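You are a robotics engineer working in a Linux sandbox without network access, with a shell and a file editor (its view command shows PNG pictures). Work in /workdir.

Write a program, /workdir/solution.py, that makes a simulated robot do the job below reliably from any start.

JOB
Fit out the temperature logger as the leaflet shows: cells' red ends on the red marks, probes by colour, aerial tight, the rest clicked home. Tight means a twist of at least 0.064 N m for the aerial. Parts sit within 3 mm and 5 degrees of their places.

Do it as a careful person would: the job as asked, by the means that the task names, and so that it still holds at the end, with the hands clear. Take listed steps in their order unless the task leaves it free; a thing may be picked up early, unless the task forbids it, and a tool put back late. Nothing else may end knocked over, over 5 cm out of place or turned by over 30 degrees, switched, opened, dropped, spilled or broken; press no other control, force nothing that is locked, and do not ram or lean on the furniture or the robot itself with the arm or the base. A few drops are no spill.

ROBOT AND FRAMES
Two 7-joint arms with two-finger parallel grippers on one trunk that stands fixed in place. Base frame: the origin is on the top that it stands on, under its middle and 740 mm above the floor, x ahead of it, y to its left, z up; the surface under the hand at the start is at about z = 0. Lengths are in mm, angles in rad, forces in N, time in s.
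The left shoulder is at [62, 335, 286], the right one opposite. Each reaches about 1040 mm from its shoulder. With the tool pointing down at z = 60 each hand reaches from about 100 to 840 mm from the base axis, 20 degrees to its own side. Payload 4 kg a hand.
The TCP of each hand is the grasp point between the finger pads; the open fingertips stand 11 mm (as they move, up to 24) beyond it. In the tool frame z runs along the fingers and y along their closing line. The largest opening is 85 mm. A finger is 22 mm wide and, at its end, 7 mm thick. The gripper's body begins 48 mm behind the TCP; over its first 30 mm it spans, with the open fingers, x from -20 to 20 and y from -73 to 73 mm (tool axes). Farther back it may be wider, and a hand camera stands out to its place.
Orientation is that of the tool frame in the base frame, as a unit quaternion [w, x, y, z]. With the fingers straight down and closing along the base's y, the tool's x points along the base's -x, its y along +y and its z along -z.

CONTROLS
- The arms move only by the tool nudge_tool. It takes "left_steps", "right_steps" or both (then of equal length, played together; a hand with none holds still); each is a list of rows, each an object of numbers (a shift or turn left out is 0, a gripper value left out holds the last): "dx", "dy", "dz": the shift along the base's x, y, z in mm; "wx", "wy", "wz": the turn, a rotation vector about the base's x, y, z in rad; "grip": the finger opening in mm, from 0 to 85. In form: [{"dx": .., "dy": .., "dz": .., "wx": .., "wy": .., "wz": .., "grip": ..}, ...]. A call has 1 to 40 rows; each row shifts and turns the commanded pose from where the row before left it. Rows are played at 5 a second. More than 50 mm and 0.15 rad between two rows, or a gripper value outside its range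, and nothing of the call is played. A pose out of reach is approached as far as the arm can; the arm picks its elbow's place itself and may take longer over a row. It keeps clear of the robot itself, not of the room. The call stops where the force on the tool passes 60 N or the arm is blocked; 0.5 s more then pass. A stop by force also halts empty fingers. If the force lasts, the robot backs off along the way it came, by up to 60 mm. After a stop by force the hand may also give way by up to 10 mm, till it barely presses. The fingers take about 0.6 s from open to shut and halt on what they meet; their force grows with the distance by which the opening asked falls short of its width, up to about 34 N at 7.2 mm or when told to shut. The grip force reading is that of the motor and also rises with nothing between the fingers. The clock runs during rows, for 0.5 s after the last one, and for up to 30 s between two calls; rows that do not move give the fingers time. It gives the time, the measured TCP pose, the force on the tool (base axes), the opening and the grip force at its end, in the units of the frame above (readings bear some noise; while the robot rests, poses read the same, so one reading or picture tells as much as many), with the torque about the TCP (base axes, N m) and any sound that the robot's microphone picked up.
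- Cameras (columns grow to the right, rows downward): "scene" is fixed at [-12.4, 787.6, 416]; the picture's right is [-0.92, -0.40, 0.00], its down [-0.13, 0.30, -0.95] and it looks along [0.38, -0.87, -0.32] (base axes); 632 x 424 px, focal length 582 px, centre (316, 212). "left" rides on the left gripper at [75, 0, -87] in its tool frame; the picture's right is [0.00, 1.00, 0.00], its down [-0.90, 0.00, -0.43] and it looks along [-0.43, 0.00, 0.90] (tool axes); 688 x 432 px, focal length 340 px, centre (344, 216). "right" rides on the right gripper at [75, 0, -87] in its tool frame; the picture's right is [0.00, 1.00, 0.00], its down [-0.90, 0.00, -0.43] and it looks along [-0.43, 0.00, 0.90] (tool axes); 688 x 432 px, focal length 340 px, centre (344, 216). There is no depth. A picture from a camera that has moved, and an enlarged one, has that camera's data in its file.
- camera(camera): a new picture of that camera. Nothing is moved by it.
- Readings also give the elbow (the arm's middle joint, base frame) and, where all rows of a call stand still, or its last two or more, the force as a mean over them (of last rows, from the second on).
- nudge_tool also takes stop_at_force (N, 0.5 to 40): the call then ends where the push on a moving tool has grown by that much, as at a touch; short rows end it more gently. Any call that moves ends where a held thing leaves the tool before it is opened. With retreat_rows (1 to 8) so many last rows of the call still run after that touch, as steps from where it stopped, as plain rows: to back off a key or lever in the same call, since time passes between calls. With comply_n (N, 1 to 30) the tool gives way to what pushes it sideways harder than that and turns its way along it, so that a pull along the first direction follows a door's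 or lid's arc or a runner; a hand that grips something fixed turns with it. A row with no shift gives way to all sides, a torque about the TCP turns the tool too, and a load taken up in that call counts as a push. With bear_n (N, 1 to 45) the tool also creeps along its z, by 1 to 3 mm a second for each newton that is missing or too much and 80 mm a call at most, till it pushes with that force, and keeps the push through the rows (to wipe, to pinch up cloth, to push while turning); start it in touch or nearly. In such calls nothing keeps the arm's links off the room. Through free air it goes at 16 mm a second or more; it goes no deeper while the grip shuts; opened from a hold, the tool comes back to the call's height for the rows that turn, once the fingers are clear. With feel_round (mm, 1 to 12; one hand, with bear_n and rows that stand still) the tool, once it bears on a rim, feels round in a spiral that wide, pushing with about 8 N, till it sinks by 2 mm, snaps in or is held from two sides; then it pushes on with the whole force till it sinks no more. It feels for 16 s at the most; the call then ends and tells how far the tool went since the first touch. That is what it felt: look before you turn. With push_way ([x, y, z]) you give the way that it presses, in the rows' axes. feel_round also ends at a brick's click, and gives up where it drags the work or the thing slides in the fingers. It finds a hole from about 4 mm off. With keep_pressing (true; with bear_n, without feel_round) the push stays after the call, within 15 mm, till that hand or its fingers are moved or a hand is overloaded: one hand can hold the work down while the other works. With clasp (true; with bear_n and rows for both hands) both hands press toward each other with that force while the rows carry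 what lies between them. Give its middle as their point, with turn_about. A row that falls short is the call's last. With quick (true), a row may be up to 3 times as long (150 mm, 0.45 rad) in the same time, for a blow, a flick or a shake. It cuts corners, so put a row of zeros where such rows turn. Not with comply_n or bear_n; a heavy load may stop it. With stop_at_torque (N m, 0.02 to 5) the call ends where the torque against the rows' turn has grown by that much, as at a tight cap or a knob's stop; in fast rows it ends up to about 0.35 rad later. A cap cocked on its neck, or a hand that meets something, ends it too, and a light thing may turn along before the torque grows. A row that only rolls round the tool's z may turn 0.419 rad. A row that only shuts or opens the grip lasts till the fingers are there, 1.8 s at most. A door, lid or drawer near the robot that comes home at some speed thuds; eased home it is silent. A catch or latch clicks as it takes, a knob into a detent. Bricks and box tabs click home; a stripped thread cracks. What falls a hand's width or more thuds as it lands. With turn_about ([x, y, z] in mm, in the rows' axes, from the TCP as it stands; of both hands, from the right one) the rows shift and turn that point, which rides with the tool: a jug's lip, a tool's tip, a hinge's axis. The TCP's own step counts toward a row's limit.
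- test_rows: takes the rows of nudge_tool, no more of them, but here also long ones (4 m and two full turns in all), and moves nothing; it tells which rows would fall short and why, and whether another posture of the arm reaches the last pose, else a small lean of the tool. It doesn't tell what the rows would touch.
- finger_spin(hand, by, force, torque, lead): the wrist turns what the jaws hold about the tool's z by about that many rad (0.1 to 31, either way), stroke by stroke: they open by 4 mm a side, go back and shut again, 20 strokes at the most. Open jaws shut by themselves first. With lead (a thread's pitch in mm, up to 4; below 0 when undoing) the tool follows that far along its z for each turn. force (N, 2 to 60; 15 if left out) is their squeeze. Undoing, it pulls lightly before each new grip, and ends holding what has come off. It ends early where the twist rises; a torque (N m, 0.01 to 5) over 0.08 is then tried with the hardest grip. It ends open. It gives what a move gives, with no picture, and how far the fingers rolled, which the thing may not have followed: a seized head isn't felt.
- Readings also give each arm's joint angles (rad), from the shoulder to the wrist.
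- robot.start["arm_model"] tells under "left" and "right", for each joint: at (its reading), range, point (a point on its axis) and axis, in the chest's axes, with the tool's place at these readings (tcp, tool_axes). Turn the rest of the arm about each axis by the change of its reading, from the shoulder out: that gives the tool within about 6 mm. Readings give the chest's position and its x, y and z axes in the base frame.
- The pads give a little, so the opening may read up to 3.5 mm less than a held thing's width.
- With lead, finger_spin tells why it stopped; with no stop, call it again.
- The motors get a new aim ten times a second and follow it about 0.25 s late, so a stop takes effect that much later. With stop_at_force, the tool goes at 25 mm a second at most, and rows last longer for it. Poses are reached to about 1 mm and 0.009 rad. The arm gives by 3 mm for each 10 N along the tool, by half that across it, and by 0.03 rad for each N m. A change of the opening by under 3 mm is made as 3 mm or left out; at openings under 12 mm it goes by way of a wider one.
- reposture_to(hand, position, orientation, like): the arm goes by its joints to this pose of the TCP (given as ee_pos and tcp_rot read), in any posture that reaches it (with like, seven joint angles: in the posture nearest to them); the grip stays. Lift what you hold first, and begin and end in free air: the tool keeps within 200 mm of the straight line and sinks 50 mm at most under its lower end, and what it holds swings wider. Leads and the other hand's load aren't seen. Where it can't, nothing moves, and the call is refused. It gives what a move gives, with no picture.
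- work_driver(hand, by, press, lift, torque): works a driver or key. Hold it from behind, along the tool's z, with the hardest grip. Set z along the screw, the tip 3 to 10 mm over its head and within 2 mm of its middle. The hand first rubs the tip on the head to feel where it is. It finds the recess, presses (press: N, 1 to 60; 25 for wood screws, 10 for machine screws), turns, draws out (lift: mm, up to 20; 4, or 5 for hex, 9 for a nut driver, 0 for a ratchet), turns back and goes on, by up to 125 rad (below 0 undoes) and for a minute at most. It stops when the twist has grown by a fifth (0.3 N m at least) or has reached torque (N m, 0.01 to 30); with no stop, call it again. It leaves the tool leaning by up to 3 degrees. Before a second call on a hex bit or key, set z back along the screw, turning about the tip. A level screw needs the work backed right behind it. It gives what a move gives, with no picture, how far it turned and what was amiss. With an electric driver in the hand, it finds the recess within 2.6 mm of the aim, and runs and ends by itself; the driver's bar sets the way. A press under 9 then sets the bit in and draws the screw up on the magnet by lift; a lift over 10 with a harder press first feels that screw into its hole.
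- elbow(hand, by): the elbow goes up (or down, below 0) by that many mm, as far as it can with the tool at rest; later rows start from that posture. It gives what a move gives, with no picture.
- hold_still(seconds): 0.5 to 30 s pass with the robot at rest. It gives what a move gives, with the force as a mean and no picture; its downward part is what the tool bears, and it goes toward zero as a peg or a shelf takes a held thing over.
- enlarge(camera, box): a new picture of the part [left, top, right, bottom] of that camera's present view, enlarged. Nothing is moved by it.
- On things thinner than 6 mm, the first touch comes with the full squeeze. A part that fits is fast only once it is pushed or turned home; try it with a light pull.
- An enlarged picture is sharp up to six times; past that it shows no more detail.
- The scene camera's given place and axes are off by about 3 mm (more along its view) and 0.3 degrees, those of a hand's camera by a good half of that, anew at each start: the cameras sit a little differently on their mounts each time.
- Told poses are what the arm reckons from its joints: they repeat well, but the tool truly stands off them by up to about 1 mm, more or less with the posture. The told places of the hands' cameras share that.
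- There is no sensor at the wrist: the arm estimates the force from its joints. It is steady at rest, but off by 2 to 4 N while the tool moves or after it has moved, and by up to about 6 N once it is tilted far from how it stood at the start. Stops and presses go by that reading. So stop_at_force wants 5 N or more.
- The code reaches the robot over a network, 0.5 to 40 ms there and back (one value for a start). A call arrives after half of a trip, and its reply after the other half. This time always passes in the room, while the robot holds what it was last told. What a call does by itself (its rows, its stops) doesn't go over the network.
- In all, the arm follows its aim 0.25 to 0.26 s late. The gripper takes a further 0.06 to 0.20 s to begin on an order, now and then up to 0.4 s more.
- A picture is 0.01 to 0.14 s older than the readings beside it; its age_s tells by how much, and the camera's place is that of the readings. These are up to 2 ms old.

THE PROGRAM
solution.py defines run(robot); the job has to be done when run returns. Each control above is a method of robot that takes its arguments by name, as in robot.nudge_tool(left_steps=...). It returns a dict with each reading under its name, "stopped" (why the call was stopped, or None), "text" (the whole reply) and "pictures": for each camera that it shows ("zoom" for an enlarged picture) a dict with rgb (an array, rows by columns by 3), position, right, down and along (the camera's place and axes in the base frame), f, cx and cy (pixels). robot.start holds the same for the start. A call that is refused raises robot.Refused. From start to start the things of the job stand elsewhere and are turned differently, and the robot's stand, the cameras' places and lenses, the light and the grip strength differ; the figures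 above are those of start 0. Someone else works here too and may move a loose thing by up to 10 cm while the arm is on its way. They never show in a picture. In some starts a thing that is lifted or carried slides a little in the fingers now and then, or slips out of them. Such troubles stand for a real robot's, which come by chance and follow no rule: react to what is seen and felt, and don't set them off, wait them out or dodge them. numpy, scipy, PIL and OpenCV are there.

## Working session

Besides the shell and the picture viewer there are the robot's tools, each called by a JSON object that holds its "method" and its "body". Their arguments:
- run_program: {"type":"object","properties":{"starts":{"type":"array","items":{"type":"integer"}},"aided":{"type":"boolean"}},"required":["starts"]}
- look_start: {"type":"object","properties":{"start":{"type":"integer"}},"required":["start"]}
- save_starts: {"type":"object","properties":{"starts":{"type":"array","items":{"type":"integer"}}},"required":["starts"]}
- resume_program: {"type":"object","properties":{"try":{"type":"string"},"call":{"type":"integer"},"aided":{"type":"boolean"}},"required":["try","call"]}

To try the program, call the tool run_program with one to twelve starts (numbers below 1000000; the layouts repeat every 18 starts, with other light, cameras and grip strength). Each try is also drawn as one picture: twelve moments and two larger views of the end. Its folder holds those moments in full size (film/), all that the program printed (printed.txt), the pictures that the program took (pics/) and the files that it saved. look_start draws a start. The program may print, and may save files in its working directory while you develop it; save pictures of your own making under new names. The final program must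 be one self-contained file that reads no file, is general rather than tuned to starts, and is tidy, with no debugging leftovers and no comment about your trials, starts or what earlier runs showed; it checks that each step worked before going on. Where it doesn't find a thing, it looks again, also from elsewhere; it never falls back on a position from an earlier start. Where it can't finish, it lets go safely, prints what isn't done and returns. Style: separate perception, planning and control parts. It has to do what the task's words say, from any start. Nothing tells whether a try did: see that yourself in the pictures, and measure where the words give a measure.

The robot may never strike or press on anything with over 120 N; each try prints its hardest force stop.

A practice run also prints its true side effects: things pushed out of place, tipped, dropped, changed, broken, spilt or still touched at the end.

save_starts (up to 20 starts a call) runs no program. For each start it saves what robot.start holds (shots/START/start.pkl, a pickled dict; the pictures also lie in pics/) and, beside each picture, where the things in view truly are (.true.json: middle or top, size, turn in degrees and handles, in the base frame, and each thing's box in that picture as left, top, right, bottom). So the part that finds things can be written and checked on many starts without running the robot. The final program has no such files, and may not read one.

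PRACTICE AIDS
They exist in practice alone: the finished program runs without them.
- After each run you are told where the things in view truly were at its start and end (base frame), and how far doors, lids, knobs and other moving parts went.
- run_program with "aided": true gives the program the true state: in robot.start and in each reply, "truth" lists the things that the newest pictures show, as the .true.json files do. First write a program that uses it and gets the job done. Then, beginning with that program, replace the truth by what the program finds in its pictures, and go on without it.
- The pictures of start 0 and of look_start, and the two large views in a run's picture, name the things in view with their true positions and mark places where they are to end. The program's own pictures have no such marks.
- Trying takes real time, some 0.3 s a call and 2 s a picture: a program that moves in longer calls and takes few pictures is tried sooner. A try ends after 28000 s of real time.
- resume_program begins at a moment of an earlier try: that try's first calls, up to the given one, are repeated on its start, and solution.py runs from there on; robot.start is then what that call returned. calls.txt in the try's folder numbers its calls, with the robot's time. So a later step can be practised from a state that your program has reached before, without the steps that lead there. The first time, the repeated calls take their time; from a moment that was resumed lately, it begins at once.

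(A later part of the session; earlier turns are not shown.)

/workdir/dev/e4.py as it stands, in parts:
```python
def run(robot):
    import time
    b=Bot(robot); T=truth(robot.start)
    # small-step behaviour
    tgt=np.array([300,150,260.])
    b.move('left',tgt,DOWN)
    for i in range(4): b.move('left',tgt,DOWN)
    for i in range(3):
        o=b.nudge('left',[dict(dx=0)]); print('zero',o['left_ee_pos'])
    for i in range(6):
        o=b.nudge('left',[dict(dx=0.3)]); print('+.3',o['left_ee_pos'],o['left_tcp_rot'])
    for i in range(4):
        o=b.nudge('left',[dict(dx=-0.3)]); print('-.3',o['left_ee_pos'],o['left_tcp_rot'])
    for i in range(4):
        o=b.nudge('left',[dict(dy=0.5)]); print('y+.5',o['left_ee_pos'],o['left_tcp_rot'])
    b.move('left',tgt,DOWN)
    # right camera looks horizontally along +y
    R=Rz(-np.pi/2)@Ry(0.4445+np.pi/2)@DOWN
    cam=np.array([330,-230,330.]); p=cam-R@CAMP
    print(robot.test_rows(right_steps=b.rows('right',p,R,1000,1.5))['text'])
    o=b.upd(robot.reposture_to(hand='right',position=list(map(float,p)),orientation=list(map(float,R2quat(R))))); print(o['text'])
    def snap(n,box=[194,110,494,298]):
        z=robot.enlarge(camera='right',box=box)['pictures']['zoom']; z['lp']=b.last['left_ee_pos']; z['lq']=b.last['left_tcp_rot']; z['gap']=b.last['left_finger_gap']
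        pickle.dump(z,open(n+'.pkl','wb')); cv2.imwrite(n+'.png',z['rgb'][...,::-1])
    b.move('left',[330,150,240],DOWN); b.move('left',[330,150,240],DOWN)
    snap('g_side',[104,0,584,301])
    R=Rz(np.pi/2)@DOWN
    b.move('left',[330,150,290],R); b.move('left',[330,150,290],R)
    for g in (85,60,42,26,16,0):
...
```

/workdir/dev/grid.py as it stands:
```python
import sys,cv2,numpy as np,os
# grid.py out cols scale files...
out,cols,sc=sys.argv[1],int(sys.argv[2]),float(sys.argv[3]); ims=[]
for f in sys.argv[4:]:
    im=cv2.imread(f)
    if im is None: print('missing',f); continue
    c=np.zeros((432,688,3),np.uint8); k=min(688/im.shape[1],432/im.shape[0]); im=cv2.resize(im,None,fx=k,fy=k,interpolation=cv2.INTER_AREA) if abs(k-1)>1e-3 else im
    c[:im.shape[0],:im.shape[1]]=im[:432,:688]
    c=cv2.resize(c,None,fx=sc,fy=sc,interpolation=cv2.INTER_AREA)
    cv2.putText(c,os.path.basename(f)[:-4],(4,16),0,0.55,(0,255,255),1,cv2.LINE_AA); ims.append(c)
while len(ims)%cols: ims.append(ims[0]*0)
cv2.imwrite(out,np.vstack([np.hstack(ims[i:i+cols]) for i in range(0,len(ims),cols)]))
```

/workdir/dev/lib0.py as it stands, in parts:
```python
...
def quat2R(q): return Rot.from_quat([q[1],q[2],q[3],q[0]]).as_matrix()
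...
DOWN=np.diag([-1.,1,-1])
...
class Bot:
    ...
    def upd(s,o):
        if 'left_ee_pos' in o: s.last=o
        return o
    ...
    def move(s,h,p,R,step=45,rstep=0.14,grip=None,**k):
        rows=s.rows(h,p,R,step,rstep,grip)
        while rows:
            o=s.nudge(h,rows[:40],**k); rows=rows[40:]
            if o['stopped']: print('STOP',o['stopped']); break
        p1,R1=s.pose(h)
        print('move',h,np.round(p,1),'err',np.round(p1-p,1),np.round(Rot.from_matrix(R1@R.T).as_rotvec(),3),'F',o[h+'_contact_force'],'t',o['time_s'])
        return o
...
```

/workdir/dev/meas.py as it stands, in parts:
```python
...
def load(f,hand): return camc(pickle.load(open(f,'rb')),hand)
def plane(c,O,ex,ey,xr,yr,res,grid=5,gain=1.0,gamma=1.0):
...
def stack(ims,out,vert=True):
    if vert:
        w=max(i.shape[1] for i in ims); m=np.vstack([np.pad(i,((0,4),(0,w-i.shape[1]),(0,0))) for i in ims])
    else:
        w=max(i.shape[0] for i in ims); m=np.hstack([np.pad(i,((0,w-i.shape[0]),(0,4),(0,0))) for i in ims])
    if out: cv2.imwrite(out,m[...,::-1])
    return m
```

View /workdir/view/a.png

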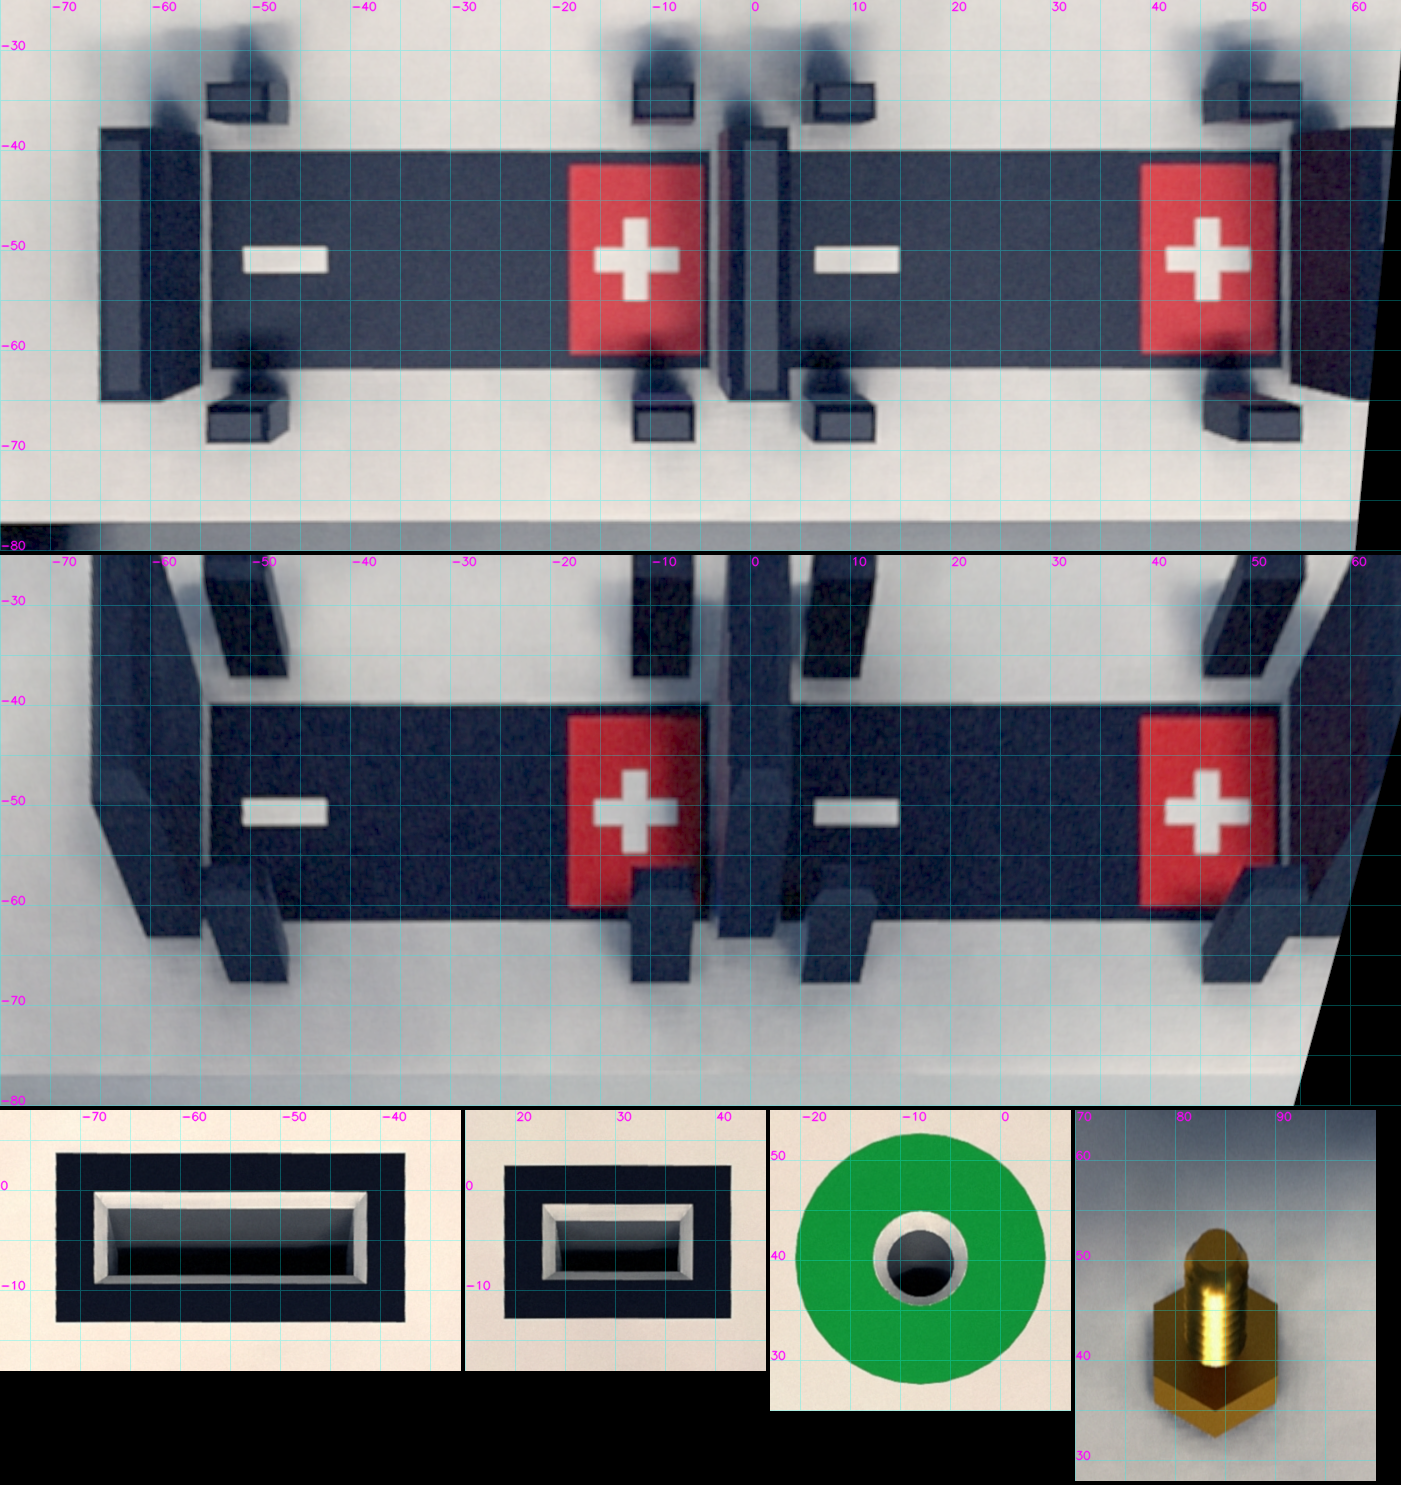

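```bash
cd /workdir; python3 - <<'E'
s=open('dev/e4.py').read()
i=s.index('    # small-step'); j=s.index('    # right camera')
s=s[:i]+"    b.move('left',[330,150,260],DOWN)\n"+s[j:]
i=s.index('    o=b.upd(robot.reposture_to'); j=s.index('    def snap')
s=s[:i]+"    b.move('right',p,R)\n"+s[j:]
open('dev/e4.py','w').write(s)
E
cat dev/lib0.py dev/e4.py > solution.py; rm view/a.png
```

```text
(no output)
```

{"method": "run_program", "body": {"starts": [0], "aided": true}}

```text
start 0: the program ran to its end; ended at 54 s after 52 calls; force stops 0; side effects: none; picture: runs/007_start0/film.png
truly, at the start (base frame, mm): logger case middle [352.0, 6.0, 29.0], turned -100.0 degrees; lithium cell middle [343.0, 308.0, 23.0], turned -3.0 degrees; lithium cell middle [263.0, 113.0, 13.0], turned 163.0 degrees; battery cover middle [440.0, 303.0, 28.0], turned -118.0 degrees; display module middle [260.0, -161.0, 12.0], turned 24.0 degrees; memory stick middle [369.0, -217.0, 16.0], turned 150.0 degrees; aerial middle [351.0, -304.0, 53.0], turned -96.0 degrees; red probe middle [411.0, -240.0, 55.0], turned -96.0 degrees; yellow probe middle [404.0, -316.0, 55.0], turned -96.0 degrees; green probe middle [415.0, -203.0, 55.0], turned -96.0 degrees; purple probe middle [407.0, -278.0, 55.0], turned -96.0 degrees; logger leaflet middle [587.0, -47.0, 133.0], turned -94.0 degrees; probe board middle [352.0, -254.0, 13.0], turned -96.0 degrees; battery board middle [376.0, 272.0, 7.0], turned -93.0 degrees
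truly, at the end (base frame, mm): logger case middle [352.0, 6.0, 29.0], turned -100.0 degrees; lithium cell middle [343.0, 308.0, 23.0], turned -3.0 degrees; lithium cell middle [263.0, 113.0, 13.0], turned 163.0 degrees; battery cover middle [440.0, 303.0, 28.0], turned -118.0 degrees; display module middle [260.0, -161.0, 12.0], turned 24.0 degrees; memory stick middle [369.0, -217.0, 16.0], turned 150.0 degrees; aerial middle [351.0, -304.0, 53.0], turned -96.0 degrees; red probe middle [411.0, -240.0, 55.0], turned -96.0 degrees; yellow probe middle [404.0, -316.0, 55.0], turned -96.0 degrees; green probe middle [415.0, -203.0, 55.0], turned -96.0 degrees; purple probe middle [407.0, -278.0, 55.0], turned -96.0 degrees; probe board middle [352.0, -254.0, 13.0], turned -96.0 degrees; battery board middle [376.0, 272.0, 7.0], turned -93.0 degrees; logger leaflet middle [587.0, -47.0, 133.0], turned -94.0 degrees
 as the tool got [251.5, 479.8, 23.8] [0.1, 0.5, -0.7] 0.0 25.9
0 None [251.5, 479.7, 23.8] [0.0, 0.2, -1.1] 27.0
move left [250 480  40] err [-0.3 -0.3 -0.3] [0.004 0.004 0.001] F [-1.2, 0.7, -1.7] t 28.2
26 stopped in row 10 (left hand): the force on the tool changed by as much as was asked; the commanded pose now lies on the row's line, as far along as the tool got [249.8, 480.1, 23.7] [-0.5, 0.8, 0.0] 25.9 31.5
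26 None [249.9, 480.1, 23.7] [-0.6, 0.6, -0.2] 32.6
 push None [249.9, 480.1, 23.6] [-0.7, 0.6, 2.3] 33.8
 push None [249.9, 480.1, 23.6] [-1.0, 0.3, 8.3] 34.9
 push None [250.0, 480.1, 23.5] [-1.1, 0.2, 11.5] 36.0
 push None [250.1, 480.1, 23.5] [-1.3, 0.0, 17.6] 37.2
 push None [249.8, 480.1, 23.5] [-0.8, 0.3, 20.3] 38.3
time_s: 39.4
left_ee_pos: [249.8, 480.1, 23.5]
left_tcp_rot: [-0.001, 0.708, -0.706, -0.001]
left_contact_force: [-0.7, 0.2, 20.3]
left_mean force: [-0.74, 0.26, 20.25]
left_wrist_torque: [-0.3, -0.01, 0.01]
left_finger_gap: 26.3
left_gripper_force: 1.7
left_joint angles: [-0.625, 0.541, 0.061, 2.524, -0.37, 0.084, 2.615]
left_elbow: [233.1, 461.0, 646.0]
right_ee_pos: [329.8, -269.4, 299.5]
right_tcp_rot: [-0.598, 0.376, 0.378, 0.598]
right_contact_force: [0.0, 1.1, 3.8]
right_mean force: [-0.04, 1.02, 3.69]
right_wrist_torque: [-0.61, 0.13, -0.19]
right_finger_gap: 85.1
right_gripper_force: 0.1
right_joint angles: [-1.477, 1.752, -1.246, 2.107, -0.319, 1.063, 2.087]
right_elbow: [88.9, -744.0, 216.0]
left joints allow a turn about the tool's z of: [2.269, -6.283]
chest position: [-0.1, -0.1, 285.8]
chest axes: [[1.0, 0.0, 0.0002], [0.0, 1.0, 0.0003], [-0.0002, -0.0003, 1.0]]
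 after None [249.8, 480.1, 23.5] [-0.7, 0.2, 20.2] 40.6
move left [250 480  40] err [ 0.  -0.6 -7.4] [ 0.003 -0.     0.003] F [0.0, 1.2, -1.0] t 41.8
54 stopped in row 9 (left hand): the force on the tool changed by as much as was asked; the commanded pose now lies on the row's line, as far along as the tool got [250.7, 480.0, 20.0] [-0.4, 0.6, 0.5] 54.4 44.9
54 None [249.8, 479.4, 20.1] [-0.7, 0.5, -0.2] 46.0
move left [250 480  40] err [ 0.  -0.6 -0.3] [ 0.003 -0.    -0.007] F [-0.1, 0.7, -1.0] t 46.8
85 stopped in row 17 (left hand): the force on the tool changed by as much as was asked; the commanded pose now lies on the row's line, as far along as the tool got [250.8, 480.8, 10.7] [1.1, 1.5, 0.4] 85.1 51.4
85 None [249.9, 480.3, 10.7] [0.6, 1.1, -0.7] 52.5
move left [250 480 200] err [-0.1 -0.8  0.1] [-0.004 -0.001  0.   ] F [0.7, 0.2, -2.5] t 54.1
```

```bash
cd /workdir; d=$(ls -d runs/* | tail -1); cd $d; python3 ../../dev/grid.py ../../view/a.png 3 0.8 g_side.png g_85.png g_42.png g_16.png own_42.png own_16.png
```

```text
(no output)
```

```bash
cd /workdir; head -14 runs/007_start0/printed.txt | cut -c1-170; cat > dev/m2.py <<'E'
import sys; sys.path.insert(0,'dev')
from meas import *
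p='runs/007_start0/'
ims=[]
c=load(p+'g_side.pkl','right'); R=quat2R(c['lq'])
ims.append(plane(c,c['lp'],R[:,0],-R[:,2],(-70,130),(-35,260),0.4,10,gamma=0.4))
for g in (85,16):
    c=load(p+'g_%d.pkl'%g,'right'); R=quat2R(c['lq'])
    ims.append(plane(c,c['lp'],R[:,1],-R[:,2],(-90,90),(-35,130),0.25,5,gamma=0.4))
stack([ims[0],ims[1],ims[2]],'view/a.png',False)
E
python3 dev/m2.py; cd runs/007_start0;  python3 ../../dev/grid.py ../../view/b.png 2 0.7 own_42.png own_16.png
```

```text
move left [330 150 260] err [-0.4 -0.1 -0.4] [ 0.    -0.006  0.002] F [-0.5, 0.6, -1.5] t 1.4
every row is in reach
move right [ 330.  -119.2  299.7] err [ 0.6 -0.2  0.9] [ 0.    -0.004  0.002] F [1.6, -0.8, 2.2] t 5.4
move left [330 150 240] err [ 0.  -0.1  0.8] [0.002 0.    0.   ] F [-0.4, 0.0, -0.6] t 6.2
move left [330 150 240] err [ 0.1  0.2 -0.5] [-0.002  0.008  0.002] F [-0.7, 0.0, -0.9] t 6.9
move left [330 150 290] err [-0.3  0.3  0.6] [ 0.001 -0.001 -0.003] F [-0.7, 0.8, -1.1] t 9.9
move left [330 150 290] err [ 0.1 -0.1 -0.9] [ 0.003 -0.    -0.006] F [-0.4, 1.6, -0.7] t 10.7
85 85.1 0.0 11.4
60 60.3 0.2 12.6
42 42.5 0.0 13.7
26 26.3 0.2 15.0
16 16.3 0.0 16.0
0 0.0 24.4 17.3
move right [ 330.  -269.2  299.7] err [ 0.1 -0.5 -0.2] [-0.002  0.    -0.002] F [0.3, 1.1, 3.6] t 18.8
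```

View /workdir/view/a.png

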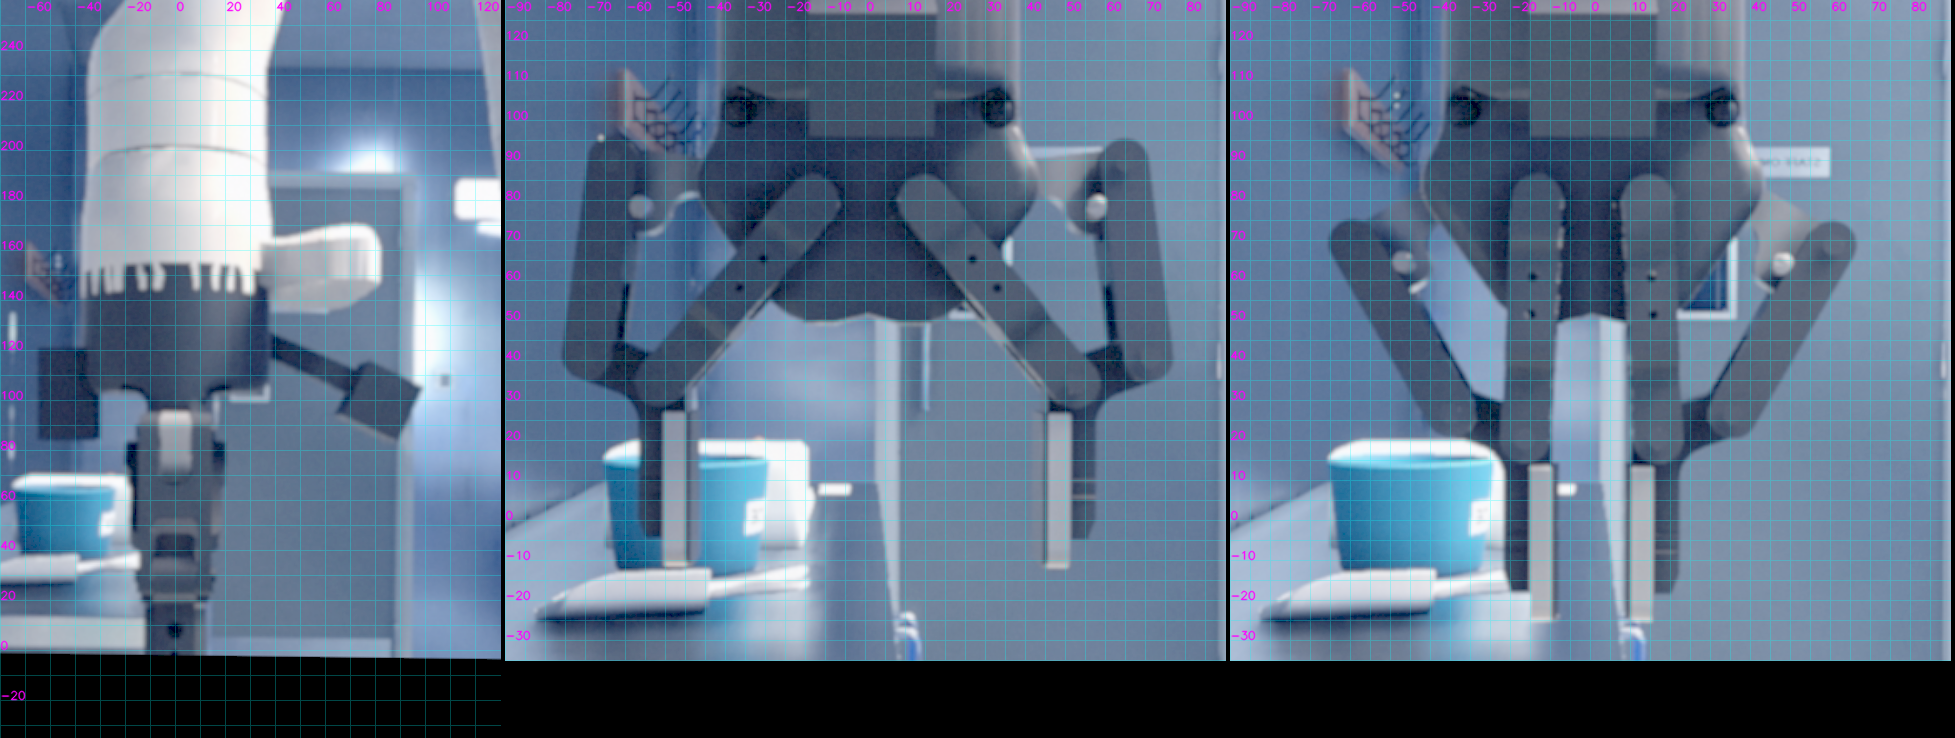

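View /workdir/view/b.png

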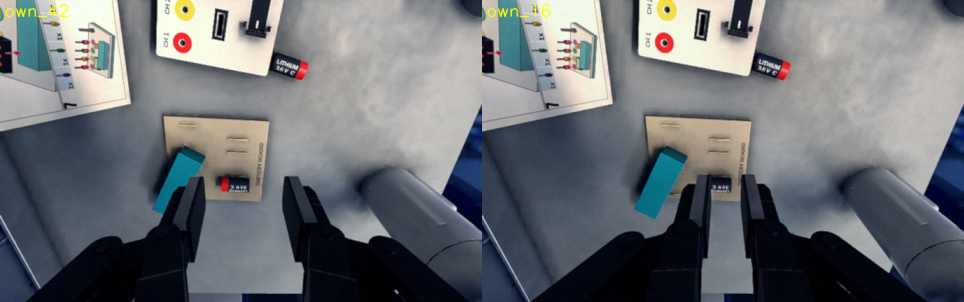

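```bash
cd /workdir; mkdir -p src; cat > src/a_geometry.py <<'E'
"""Fits out the temperature logger: cells, cover, display, memory stick, aerial, probes.

The file has five parts: geometry, models, perception, planning and control.
Lengths are in mm, angles in rad, forces in N. A pose is a 4 x 4 matrix.
"""
import itertools
import math

import cv2
import numpy as np
from scipy.optimize import least_squares
from scipy.spatial import ConvexHull
from scipy.spatial.transform import Rotation

# =====================================================================================
# Geometry
# =====================================================================================

X, Y, Z = np.eye(3)


def unit(v):
    v = np.asarray(v, float)
    return v / np.maximum(np.linalg.norm(v, axis=-1, keepdims=True), 1e-12)


def wrap(angle):
    return (angle + math.pi) % math.tau - math.pi


def rot(vector):
    """The rotation matrix of a rotation vector."""
    return cv2.Rodrigues(np.asarray(vector, float))[0]


def rotvec(matrix):
    return Rotation.from_matrix(matrix[:3, :3]).as_rotvec()


def rot_between(a, b):
    """The smallest rotation that takes direction a to direction b."""
    axis = np.cross(a, b)
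    if np.linalg.norm(axis) < 1e-9:
        axis = np.cross(a, X if abs(unit(a)[0]) < 0.9 else Y)
    return rot(unit(axis) * angle_between(a, b))


def angle_between(a, b):
    return math.acos(float(np.clip(unit(a) @ unit(b), -1, 1)))


def frame(rotation=None, place=(0, 0, 0)):
    pose = np.eye(4)
    if rotation is not None:
        pose[:3, :3] = rotation
    pose[:3, 3] = place
    return pose


def flat(x, y, z, yaw=0.0):
    return frame(rot(Z * yaw), (x, y, z))


def inverse(pose):
    return frame(pose[:3, :3].T, -pose[:3, :3].T @ pose[:3, 3])


def carry(pose, points):
    """Points of a frame, expressed in its parent."""
    return np.asarray(points, float) @ pose[:3, :3].T + pose[:3, 3]


def shifted(pose, by):
    return frame(pose[:3, :3], pose[:3, 3] + by)


def yaw_of(pose):
    return math.atan2(pose[1, 0], pose[0, 0])


def distance(a, b):
    return float(np.linalg.norm(a[:3, 3] - b[:3, 3]))


def turn_between(a, b):
    return float(np.linalg.norm(rotvec(a[:3, :3] @ b[:3, :3].T)))


TOOL_DOWN = np.diag([-1.0, 1.0, -1.0])


def tool_rotation(heading, lean=(0, 0, 0)):
    """Fingers down with the camera facing along heading, then leant by a level rotation vector."""
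    return rot(lean) @ rot(Z * heading) @ TOOL_DOWN


def heading_and_lean(pose):
    lean = rot_between(-Z, pose[:3, 2])
    return yaw_of(lean.T @ pose[:3, :3] @ TOOL_DOWN), rotvec(lean)


def tool_line(start, end, extra_turns=0, step=15.0, turn_step=0.1):
    """Tool poses on a straight line; the heading goes the short way, plus whole extra turns."""
    heading, lean = heading_and_lean(start)
    end_heading, end_lean = heading_and_lean(end)
    spin = wrap(end_heading - heading) + math.tau * extra_turns
    turn = abs(spin) + np.linalg.norm(end_lean - lean)
    count = max(1, math.ceil(distance(start, end) / step), math.ceil(turn / turn_step))
    return [frame(tool_rotation(heading + s * spin, lean + s * (end_lean - lean)),
                  start[:3, 3] + s * (end[:3, 3] - start[:3, 3]))
            for s in np.arange(1, count + 1) / count]


E
cat > src/kin.py <<'E'
class Kinematics:
    """A shoulder-elbow-wrist model of one arm, good enough to judge reach and joint limits."""

    SWIVELS = (0.0, -0.3, 0.3, -0.6, 0.6)

    def __init__(self, model, chest):
        points = np.array(model["point"]) + chest
        axes = np.array(model["axis"])
        tool = np.array(model["tool_axes"]).T
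        shoulder, elbow, wrist = points[1], points[3], points[5]
        self.shoulder = np.array([points[0][0], points[0][1], shoulder[2]])
        self.upper = np.linalg.norm(elbow - shoulder)
        self.fore = np.linalg.norm(wrist - elbow)
        self.hand = np.linalg.norm(np.array(model["tcp"]) + chest - wrist)
        self.limits = np.array(model["range"])
        self.signs = np.ones(7)
        for joint, link in ((0, Z), (2, elbow - shoulder), (4, wrist - elbow), (6, tool[:, 2])):
            self.signs[joint] = np.sign(axes[joint] @ link)
        self.flange = self._chain(np.array(model["at"]) * self.signs).T @ tool

    @staticmethod
    def _chain(angles):
        rotation = np.eye(3)
        for joint, angle in enumerate(angles):
            rotation = rotation @ rot((Y if joint % 2 else Z) * angle)
        return rotation

    def _solve(self, pose, swivel):
        """Joint angles with the elbow swung from its highest place; the wrist bends either way."""
        reach = pose[:3, 3] - self.hand * pose[:3, 2] - self.shoulder
        span = np.linalg.norm(reach)
        cosine = (span ** 2 - self.upper ** 2 - self.fore ** 2) / (2 * self.upper * self.fore)
        bend = math.acos(float(np.clip(cosine, -1, 1)))
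        lift = math.atan2(self.fore * math.sin(bend), self.upper + self.fore * math.cos(bend))
        pitch = angle_between(Z, reach) - lift
        upper = rot(unit(reach) * swivel) @ self._chain([math.atan2(reach[1], reach[0]), pitch])
        side = 1 if upper[0, 2] * reach[0] + upper[1, 2] * reach[1] >= 0 else -1
        first = zyz_angles(upper, side)
        wrist = (upper @ rot(Y * bend)).T @ pose[:3, :3] @ self.flange.T
        return [np.array([*first, bend, *zyz_angles(wrist, way)]) * self.signs for way in (1, -1)]

    def posture(self, pose):
        """The best joint angles for a tool pose, and their ease: room to the limits, 0 if none."""
        best, best_ease = None, -np.inf
        for swivel in self.SWIVELS:
            for angles in self._solve(pose, swivel):
                room = np.minimum(angles - self.limits[:, 0], self.limits[:, 1] - angles)
                room[3] = 4 * min(room[3], angles[3] - 0.5)
                room[4] -= 0.9
                ease = min(room[1:].min(), 0.6)
                ease = ease * (1 - abs(swivel)) if ease > 0 else ease
                ease -= 0.01 * abs(angles[4])
                if ease > best_ease:
                    best, best_ease = angles, ease
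            if best_ease > 0.4:
                break
        return best, best_ease

    def twist(self, angles):
        """How far the wrist is wound up."""
        signed = np.asarray(angles) * self.signs
        return signed[4] + signed[6]

    def twist_after(self, angles, path):
        twist = self.twist(angles)
        for pose in path:
            twist += wrap(self.twist(self._solve(pose, 0.0)[0]) - twist)
        return twist


def zyz_angles(rotation, way):
    middle = way * math.acos(float(np.clip(rotation[2, 2], -1, 1)))
    first = math.atan2(way * rotation[1, 2], way * rotation[0, 2]) if abs(middle) > 1e-3 else 0.0
    return first, middle, yaw_of(rot(-Y * middle) @ rot(-Z * first) @ rotation)


E
cat > dev/tk.py <<'E'
exec(open('src/a_geometry.py').read()+open('src/kin.py').read())
import pickle,glob,time
np.set_printoptions(precision=2,suppress=True,linewidth=150)
d=pickle.load(open('shots/0/start.pkl','rb'))
K={h:Kinematics(d['arm_model'][h],np.array(d['chest position'])) for h in ('left','right')}
for h in K: print(K[h].signs,K[h].upper,K[h].fore,K[h].hand,K[h].shoulder,'\n',K[h].flange)
for f in sorted(glob.glob('runs/005_start0/cal*.pkl'))[::3]:
    z=pickle.load(open(f,'rb')); q=z['q']; T=frame(Rotation.from_quat([*q[1:],q[0]]).as_matrix(),z['ee'])
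    t=time.time(); a,e=K[z['hand']].posture(T); print(np.array(z['j']),a,round(e,2),round(time.time()-t,4))
print(K['left'].posture(frame(tool_rotation(np.pi/2),(249.8, 480.1, 23.5))))
E
python3 dev/tk.py
```

```text
[-1.  1.  1.  1.  1.  1.  1.] 420.77256326904217 314.4457027850754 309.5003231016084 [ 59.9 330.  285.8] 
 [[-1.  0.  0.]
 [-0. -1.  0.]
 [ 0.  0.  1.]]
[ 1.  1. -1.  1. -1.  1. -1.] 420.8795789771701 314.4344287764938 309.5002584813138 [  59.9 -330.   285.8] 
 [[-1. -0. -0.]
 [ 0. -1.  0.]
 [-0.  0.  1.]]
[ 0.41  0.5  -0.57  1.56  0.28  1.18  2.6 ] [ 0.4   0.48 -0.59  1.57  0.29  1.18  2.59] 0.32 0.0016
[ 0.75  0.36 -0.03  1.68  0.01  1.1   0.46] [ 0.78  0.36 -0.    1.69 -0.    1.1   0.47] 0.6 0.0003
[ 0.87  0.14  0.07  1.99  0.    0.81 -0.07] [ 0.82  0.14 -0.    1.99  0.02  0.81 -0.09] 0.6 0.0003
[ 0.72  0.28 -0.48  1.97  0.61  0.87  1.58] [ 1.11  0.24 -0.    1.98  0.44  0.8   1.74] 0.6 0.0003
[ 0.18  0.67 -1.06  1.53  0.6   1.3   1.33] [ 0.8   0.44 -0.    1.55  0.    1.15  1.84] 0.6 0.0003
[ 0.28  1.35 -2.06  1.52  1.35  2.05  3.06] [ 0.87  0.45  0.    1.55 -0.    1.14 -2.18] 0.6 0.0003
[ 0.28  1.35 -2.06  1.53  1.34  2.05  3.06] [ 0.88  0.44  0.    1.56 -0.    1.14 -2.17] 0.6 0.0003
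[ 0.33  0.61 -1.23  1.88  1.    1.24  1.2 ] [1.15 0.3  0.   1.9  0.44 0.84 1.72] 0.6 0.0003
(array([-0.67,  0.54,  0.  ,  2.52,  0.  ,  0.08,  2.24]), np.float64(0.04338020970241002))
```

```bash
cd /workdir; cat > dev/arm0.py <<'E'
import pickle
np.set_printoptions(precision=2,suppress=True,linewidth=150)
def tip_reach(gap): return math.sqrt(57.1**2-(gap/2-5.6)**2)-32.9
class Arm0:
    last=None
    def __init__(s,robot,side):
        s.r=robot; s.side=side; Arm0.last=robot.start
        s.kin=Kinematics(AM[side],np.array([0,0,285.8]))
    def get(s,k): return Arm0.last[s.side+'_'+k]
    @property
    def pose(s):
        q=s.get('tcp_rot'); return frame(Rotation.from_quat([*q[1:],q[0]]).as_matrix(),s.get('ee_pos'))
    def call(s,name,**k):
        o=getattr(s.r,name)(**k)
        if 'left_ee_pos' in o: Arm0.last=o
        ex={k:v for k,v in o.items() if not k.startswith(('left_','right_','chest','truth','pictures','text','time_s','stopped','taken')) and 'allow' not in k}
        if ex: print('   EXTRA',ex)
        return o
    def nudge(s,rows,**k): return s.call('nudge_tool',**{s.side+'_steps':rows},**k)
    def rows(s,path):
        rows=[]; a=s.pose
        for b in path:
            d=b[:3,3]-a[:3,3]; w=rotvec(b[:3,:3]@a[:3,:3].T); a=b
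            rows.append(dict(zip(('dx','dy','dz','wx','wy','wz'),map(float,[*d,*w]))))
        return rows
    def line(s,T,step=40,grip=None,turns=0,**k):
        rows=s.rows(tool_line(s.pose,T,turns,step,0.13))
        if grip is not None: rows[0]['grip']=grip
        while rows:
            o=s.nudge(rows[:40],**k); rows=rows[40:]
            if o['stopped']: break
        if distance(s.pose,T)>2 and not k: print('  SHORT',s.side,s.pose[:3,3],T[:3,3],turn_between(s.pose,T),o['stopped'],s.get('joint angles'))
        return o
    def go(s,T,h=230,grip=None):
        a=s.pose; up=shifted(a,Z*max(0,h-a[2,3])); over=shifted(T,Z*max(0,h-T[2,3]))
        if distance(a,up)>1: s.line(up)
        q,e=s.kin.posture(over); q0=s.get('joint angles')
        n=min((0,1,-1),key=lambda n:abs(s.kin.twist_after(q0,tool_line(s.pose,over,n,60,0.4))-s.kin.twist(q)))
        s.line(over,turns=n,grip=grip); s.line(T)
    def settle(s,T):
        for i in range(4):
            if distance(s.pose,T)<0.45 and turn_between(s.pose,T)<0.008: break
            s.line(T)
    def grip(s,g):
        s.nudge([dict(grip=g)]); s.nudge([{}]); print('  grip',g,s.get('finger_gap'),s.get('gripper_force'))
    def ease(s,T): return s.kin.posture(T)[1]
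    def state(s,tag,o=None): print(' ',tag,np.array(s.get('ee_pos')),'F',s.get('contact_force'),'T',s.get('wrist_torque'),'t',Arm0.last['time_s'],(o['stopped'] or '')[:40] if o else '')
    def snap(s,name,target,width):
        P=carry(inverse(s.pose),target)-[75,0,-87]
        z=P@[-0.43,0,0.903]; u=344+340*P[1]/z; v=216+340*(P@[-0.903,0,-0.43])/z
        w=max(340*width/z/2,57); hh=w*432/688
        u=np.clip(u,w,688-w); v=np.clip(v,hh,432-hh)
        s.call('hold_still',seconds=0.5)
        o=s.r.enlarge(camera=s.side,box=[int(u-w),int(v-hh),int(u+w),int(v+hh)]); zz=o['pictures']['zoom']
        zz['L']=(Arm0.last['left_ee_pos'],Arm0.last['left_tcp_rot'],Arm0.last['left_finger_gap']); zz['R']=(Arm0.last['right_ee_pos'],Arm0.last['right_tcp_rot'],Arm0.last['right_finger_gap']); zz['hand']=s.side; zz['truth']=o.get('truth')
        pickle.dump(zz,open(name+'.pkl','wb')); cv2.imwrite(name+'.png',zz['rgb'][...,::-1])
        return o
def tr(o,name):
    return [(t['centre'],t['yaw'],t['tilt']) for t in o.get('truth',[]) if t['name']==name]
E
python3 -c "
import pickle; d=pickle.load(open('shots/0/start.pkl','rb')); print('AM =',d['arm_model'])" > dev/am.py
cat > dev/e5.py <<'E'
CASE=flat(352,6,0,math.radians(-100.07)); CASE=CASE@flat(-0.3,0.8,36.2)
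def push(a,n=30,step=0.7,F=25):
    o=a.nudge([dict(dz=-1.5)]*20,stop_at_force=6); a.state('touch',o)
    z0=a.pose[2,3]
    for i in range(n):
        o=a.nudge([dict(dz=-step*2),{},{}]); a.state('push%d'%i)
        if a.get('contact_force')[2]>F: break
    o=a.nudge([dict(dz=a.get('contact_force')[2]/3.2-0.5),{}]); a.state('relax')
def run(robot):
    L=Arm0(robot,'left'); R=Arm0(robot,'right')
    Rv=frame(rot(-Z*np.pi/2)@rot(Y*(0.4445+np.pi/2))@TOOL_DOWN,(330,-230,220))
    R.go(Rv,300)
    cy=yaw_of(CASE)
    def show(name,lean=None,head=0.,z=250,w=170):
        L.go(frame(tool_rotation(head,lean if lean is not None else (0,0,0)),(330,-20,z)),200); R.snap(name,carry(L.pose,[0,0,20]),w)
    for i,(p,yaw,bx) in enumerate((((343,308,23),-3,28.5),((263,113,13),163,-28.5))):
        yaw=math.radians(yaw); fl=0 if i==0 else 0
        T=frame(tool_rotation(yaw+np.pi),np.array(p)+Z*(23.7-7))
        L.go(shifted(T,Z*50),150,grip=40); L.line(shifted(T,Z*5)); L.settle(T); L.grip(0)
        L.line(shifted(T,Z*60))
        if i==0: show('cell_s')
        P=frame(tool_rotation(cy+np.pi),carry(CASE,[bx,-51,13+16.7]))
        L.go(shifted(P,Z*45),150); L.snap('cell_h%d'%i,carry(L.pose,[0,0,17]),90); L.snap('cell_w%d'%i,carry(L.pose,[0,0,17]),400)
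        L.line(shifted(P,Z*25)); L.settle(shifted(P,Z*25)); print('goal',P[:3,3]); push(L); L.grip(36); L.line(shifted(P,Z*80)); print(tr(L.snap('cell_d%d'%i,carry(CASE,[0,-51,13]),160),'lithium cell'),carry(CASE,[bx,-51,13]))
    T=frame(tool_rotation(math.radians(-118+180)),(440,303,28+16+22.2-22))
    L.go(shifted(T,Z*50),150,grip=60); L.line(shifted(T,Z*5)); L.settle(T); L.grip(0); L.line(shifted(T,Z*60))
    show('cover_s',w=220); show('cover_u',(-1.0,0,0),0.,z=290,w=220)
    P=frame(tool_rotation(cy+np.pi),carry(CASE,[0,-51,32+0.2]))
    L.go(shifted(P,Z*50),160); L.snap('cover_h',carry(L.pose,[0,0,0]),400)
    L.line(shifted(P,Z*28)); L.settle(shifted(P,Z*28)); print('goal',P[:3,3]); push(L); L.grip(56); L.line(shifted(P,Z*80)); print(tr(L.snap('cover_d',carry(CASE,[0,-51,13]),220),'battery cover'),carry(CASE,[0,-51,16]))
    L.go(frame(tool_rotation(0.5),(380,400,300)),200)
E
cat src/a_geometry.py src/kin.py dev/am.py dev/arm0.py dev/e5.py > solution.py
```

```text
(no output)
```

{"method": "run_program", "body": {"starts": [0], "aided": true}}

```text
start 0: the program crashed; ended at 35 s after 24 calls; force stops 0; side effects: lg cell0 is still touched; picture: runs/008_start0/film.png
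truly, at the start (base frame, mm): logger case middle [352.0, 6.0, 29.0], turned -100.0 degrees; lithium cell middle [343.0, 308.0, 23.0], turned -3.0 degrees; lithium cell middle [263.0, 113.0, 13.0], turned 163.0 degrees; battery cover middle [440.0, 303.0, 28.0], turned -118.0 degrees; display module middle [260.0, -161.0, 12.0], turned 24.0 degrees; memory stick middle [369.0, -217.0, 16.0], turned 150.0 degrees; aerial middle [351.0, -304.0, 53.0], turned -96.0 degrees; red probe middle [411.0, -240.0, 55.0], turned -96.0 degrees; yellow probe middle [404.0, -316.0, 55.0], turned -96.0 degrees; green probe middle [415.0, -203.0, 55.0], turned -96.0 degrees; purple probe middle [407.0, -278.0, 55.0], turned -96.0 degrees; logger leaflet middle [587.0, -47.0, 133.0], turned -94.0 degrees; probe board middle [352.0, -254.0, 13.0], turned -96.0 degrees; battery board middle [376.0, 272.0, 7.0], turned -93.0 degrees
truly, at the end (base frame, mm): logger case middle [352.0, 6.0, 29.0], turned -100.0 degrees; lithium cell middle [298.0, -12.0, 94.0], turned -100.0 degrees; lithium cell middle [263.0, 113.0, 13.0], turned 163.0 degrees; battery cover middle [440.0, 303.0, 28.0], turned -118.0 degrees; display module middle [260.0, -161.0, 12.0], turned 24.0 degrees; memory stick middle [369.0, -217.0, 16.0], turned 150.0 degrees; aerial middle [351.0, -304.0, 53.0], turned -96.0 degrees; red probe middle [411.0, -240.0, 55.0], turned -96.0 degrees; green probe middle [415.0, -203.0, 55.0], turned -96.0 degrees; purple probe middle [407.0, -278.0, 55.0], turned -96.0 degrees; probe board middle [352.0, -254.0, 13.0], turned -96.0 degrees; logger leaflet middle [587.0, -47.0, 133.0], turned -94.0 degrees; battery board middle [376.0, 272.0, 7.0], turned -93.0 degrees
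  grip 0 25.5 33.7
Traceback (most recent call last):
  File "solution.py", line 272, in run
    L.go(shifted(P,Z*45),150); L.snap('cell_h%d'%i,carry(L.pose,[0,0,17]),90); L.snap('cell_w%d'%i,carry(L.pose,[0,0,17]),400)
                                                                               ~~~~~~^^^^^^^^^^^^^^^^^^^^^^^^^^^^^^^^^^^^^^^^^
  File "solution.py", line 244, in snap
    o=s.r.enlarge(camera=s.side,box=[int(u-w),int(v-hh),int(u+w),int(v+hh)]); zz=o['pictures']['zoom']
Refused: -389 is not a number from 0 to 688
```

```bash
cd /workdir; d=$(ls -d runs/* | tail -1); head -52 $d/printed.txt | cut -c1-150; cd $d; python3 ../../dev/grid.py ../../view/a.png 3 0.8 cell_s.png cell_h0.png cell_w1.png cell_d1.png cover_s.png cover_u.png cover_h.png cover_d.png
```

```text
  grip 0 25.5 33.7
Traceback (most recent call last):
  File "solution.py", line 272, in run
    L.go(shifted(P,Z*45),150); L.snap('cell_h%d'%i,carry(L.pose,[0,0,17]),90); L.snap('cell_w%d'%i,carry(L.pose,[0,0,17]),400)
                                                                               ~~~~~~^^^^^^^^^^^^^^^^^^^^^^^^^^^^^^^^^^^^^^^^^
  File "solution.py", line 244, in snap
    o=s.r.enlarge(camera=s.side,box=[int(u-w),int(v-hh),int(u+w),int(v+hh)]); zz=o['pictures']['zoom']
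Refused: -389 is not a number from 0 to 688
missing cell_w1.png
missing cell_d1.png
missing cover_s.png
missing cover_u.png
missing cover_h.png
missing cover_d.png[ WARN:0@0.032] global loadsave.cpp:275 findDecoder imread_('cell_w1.png'): can't open/read file: check file path/integrity
[ WARN:0@0.032] global loadsave.cpp:275 findDecoder imread_('cell_d1.png'): can't open/read file: check file path/integrity
[ WARN:0@0.032] global loadsave.cpp:275 findDecoder imread_('cover_s.png'): can't open/read file: check file path/integrity
[ WARN:0@0.032] global loadsave.cpp:275 findDecoder imread_('cover_u.png'): can't open/read file: check file path/integrity
[ WARN:0@0.033] global loadsave.cpp:275 findDecoder imread_('cover_h.png'): can't open/read file: check file path/integrity
[ WARN:0@0.033] global loadsave.cpp:275 findDecoder imread_('cover_d.png'): can't open/read file: check file path/integrity
```

```bash
cd /workdir; sed -i 's|w=max(340\*width/z/2,57)|w=min(343,max(340*width/z/2,57))|' dev/arm0.py; cat >> dev/e5.py <<'E'
    R.go(frame(tool_rotation(-0.5),(380,-330,300)),300)
    L.go(frame(rot(Z*np.pi/2)@rot(Y*(0.4445+np.pi/2))@TOOL_DOWN,(330,130,220)),300)
    def show(name,lean=(0,0,0),head=0.,z=250,w=130,off=20):
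        R.go(frame(tool_rotation(head,lean),(330,-100,z)),200); L.snap(name,carry(R.pose,[0,0,off]),w)
    def tool(z,y,tip,gap):
        z=unit(z); y=unit(y); return frame(np.stack([np.cross(y,z),y,z],1),np.array(tip)-z*tip_reach(gap))
    # display
    D=frame(rot(Z*math.radians(24))@rot(-X*math.radians(29)),(260,-161,12))@flat(0,0,-2)
    G=tool(-Z,X,(0,0,1.5),54); P=CASE@flat(-55,-5,0)@G; T=D@G
    if min(R.ease(T),R.ease(P))<0.1: G=tool(-Z,-X,(0,0,1.5),54); P=CASE@flat(-55,-5,0)@G; T=D@G
    print('ease',R.ease(T),R.ease(P))
    R.go(T@flat(0,0,-50),170,grip=68); R.line(T@flat(0,0,-5)); R.settle(T); R.grip(0); R.line(shifted(T,Z*60))
    show('disp_a',head=-np.pi/2,w=90); show('disp_b',(0.7,0,0),head=-np.pi/2,w=90); 
    R.go(shifted(P,Z*40),170); R.snap('disp_h',carry(R.pose,[0,0,12]),110); R.line(shifted(P,Z*16)); R.settle(shifted(P,Z*16)); print('goal',P[:3,3]); push(R); R.grip(64); R.line(shifted(P,Z*80))
    print(tr(R.snap('disp_d',carry(CASE,[-55,-5,10]),120),'display module'),carry(CASE,[-55,-5,2]))
    # stick: frame at the body's foot, z toward the rear, y up when lying
    def lying(c,a): 
        z=np.array([math.cos(a),math.sin(a),0]); return frame(np.stack([np.cross(Z,z),Z,z],1),np.array(c)-z*10.5)
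    S=lying((369,-217,16),math.radians(60))
    G=tool(-Y,X,(0,-4.5,17),19)
    S2=lying((380,-520,6),math.radians(100))
    if min(R.ease(S@G),R.ease(S2@G))<0.2: G=tool(-Y,-X,(0,-4.5,17),19)
    T=S@G; R.go(shifted(T,Z*90),190,grip=30); R.line(shifted(T,Z*5)); R.settle(T); R.grip(0); R.line(shifted(T,Z*90))
    show('stick_a',w=70)
    T=S2@G; R.go(shifted(T,Z*20),190); o=R.nudge([dict(dz=-1.5)]*20,stop_at_force=6); R.state('put',o); print(T[:3,3]); R.grip(30); R.line(shifted(T,Z*60))
    print(tr(R.snap('stick_l',S2[:3,3],120),'memory stick'))
    a=math.radians(35); G=tool([0,-math.sin(a),-math.cos(a)],X,(0,4.2,12.7),19)
    if G[1,0]<0: G=G@flat(0,0,0,np.pi)
    T=S2@G; P=CASE@flat(30,-5,0)@G; print('ease',R.ease(T),R.ease(P))
    R.go(shifted(T,Z*50),150); R.line(shifted(T,Z*5)); R.settle(T); R.grip(0); R.line(shifted(T,Z*60))
    R.go(shifted(P,Z*40),210); R.snap('stick_h',carry(R.pose,[0,0,22]),100); R.snap('stick_w',carry(R.pose,[0,0,22]),400); R.line(shifted(P,Z*18)); R.settle(shifted(P,Z*18)); print('goal',P[:3,3]); push(R); R.grip(30); R.line(P@flat(0,0,-60))
    print(tr(R.snap('stick_d',carry(CASE,[30,-5,10]),120),'memory stick'),carry(CASE,[30,-5,10.5]))
    # aerial
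    T=frame(tool_rotation(-np.pi/2),(351,-304,50.5))
    R.go(shifted(T,Z*80),200,grip=30); R.line(shifted(T,Z*5)); R.settle(T); R.grip(0); R.line(shifted(T,Z*110))
    show('aer_a',w=150,off=0); show('aer_b',(0.8,0,0),w=70,off=35)
    P=frame(tool_rotation(-np.pi/2),carry(CASE,[84,40,3+40.5]))
    R.go(shifted(P,Z*30),200); R.snap('aer_h',carry(R.pose,[0,0,5]),160); R.line(shifted(P,Z*15)); R.settle(shifted(P,Z*15)); print('goal',P[:3,3])
    o=R.nudge([dict(dz=-1.)]*20,stop_at_force=6); R.state('touch',o)
    for i in range(3):
        o=R.call('finger_spin',hand='right',by=31,force=15,torque=0.08,lead=1.0); R.state('spin',o); print(o['text'].split('time_s')[0],o['stopped'],o['text'][-300:])
        if o['stopped']: break
    R.grip(30); R.line(shifted(P,Z*100))
    print(tr(R.snap('aer_d',carry(CASE,[84,40,40]),160),'aerial'),carry(CASE,[84,40,45.5]))
    # probe
    T=frame(tool_rotation(math.radians(-96)),(407,-278,56))
    R.go(shifted(T,Z*80),200,grip=26); R.line(shifted(T,Z*5)); R.settle(T); R.grip(0); R.line(shifted(T,Z*110)); R.state('lift')
    show('probe_a',w=150,off=0); show('probe_b',w=60,off=30)
    P=frame(tool_rotation(cy),carry(CASE,[30,40,30]))
    R.go(shifted(P,Z*40),200); R.snap('probe_h',carry(R.pose,[0,0,5]),160); R.line(shifted(P,Z*20)); R.settle(shifted(P,Z*20)); print('goal',P[:3,3]); push(R); R.grip(24); R.line(shifted(P,Z*100))
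    print(tr(R.snap('probe_d',carry(CASE,[30,40,20]),160),'purple probe'),carry(CASE,[30,40,29]))
E
cat src/a_geometry.py src/kin.py dev/am.py dev/arm0.py dev/e5.py > solution.py
```

```text
(no output)
```

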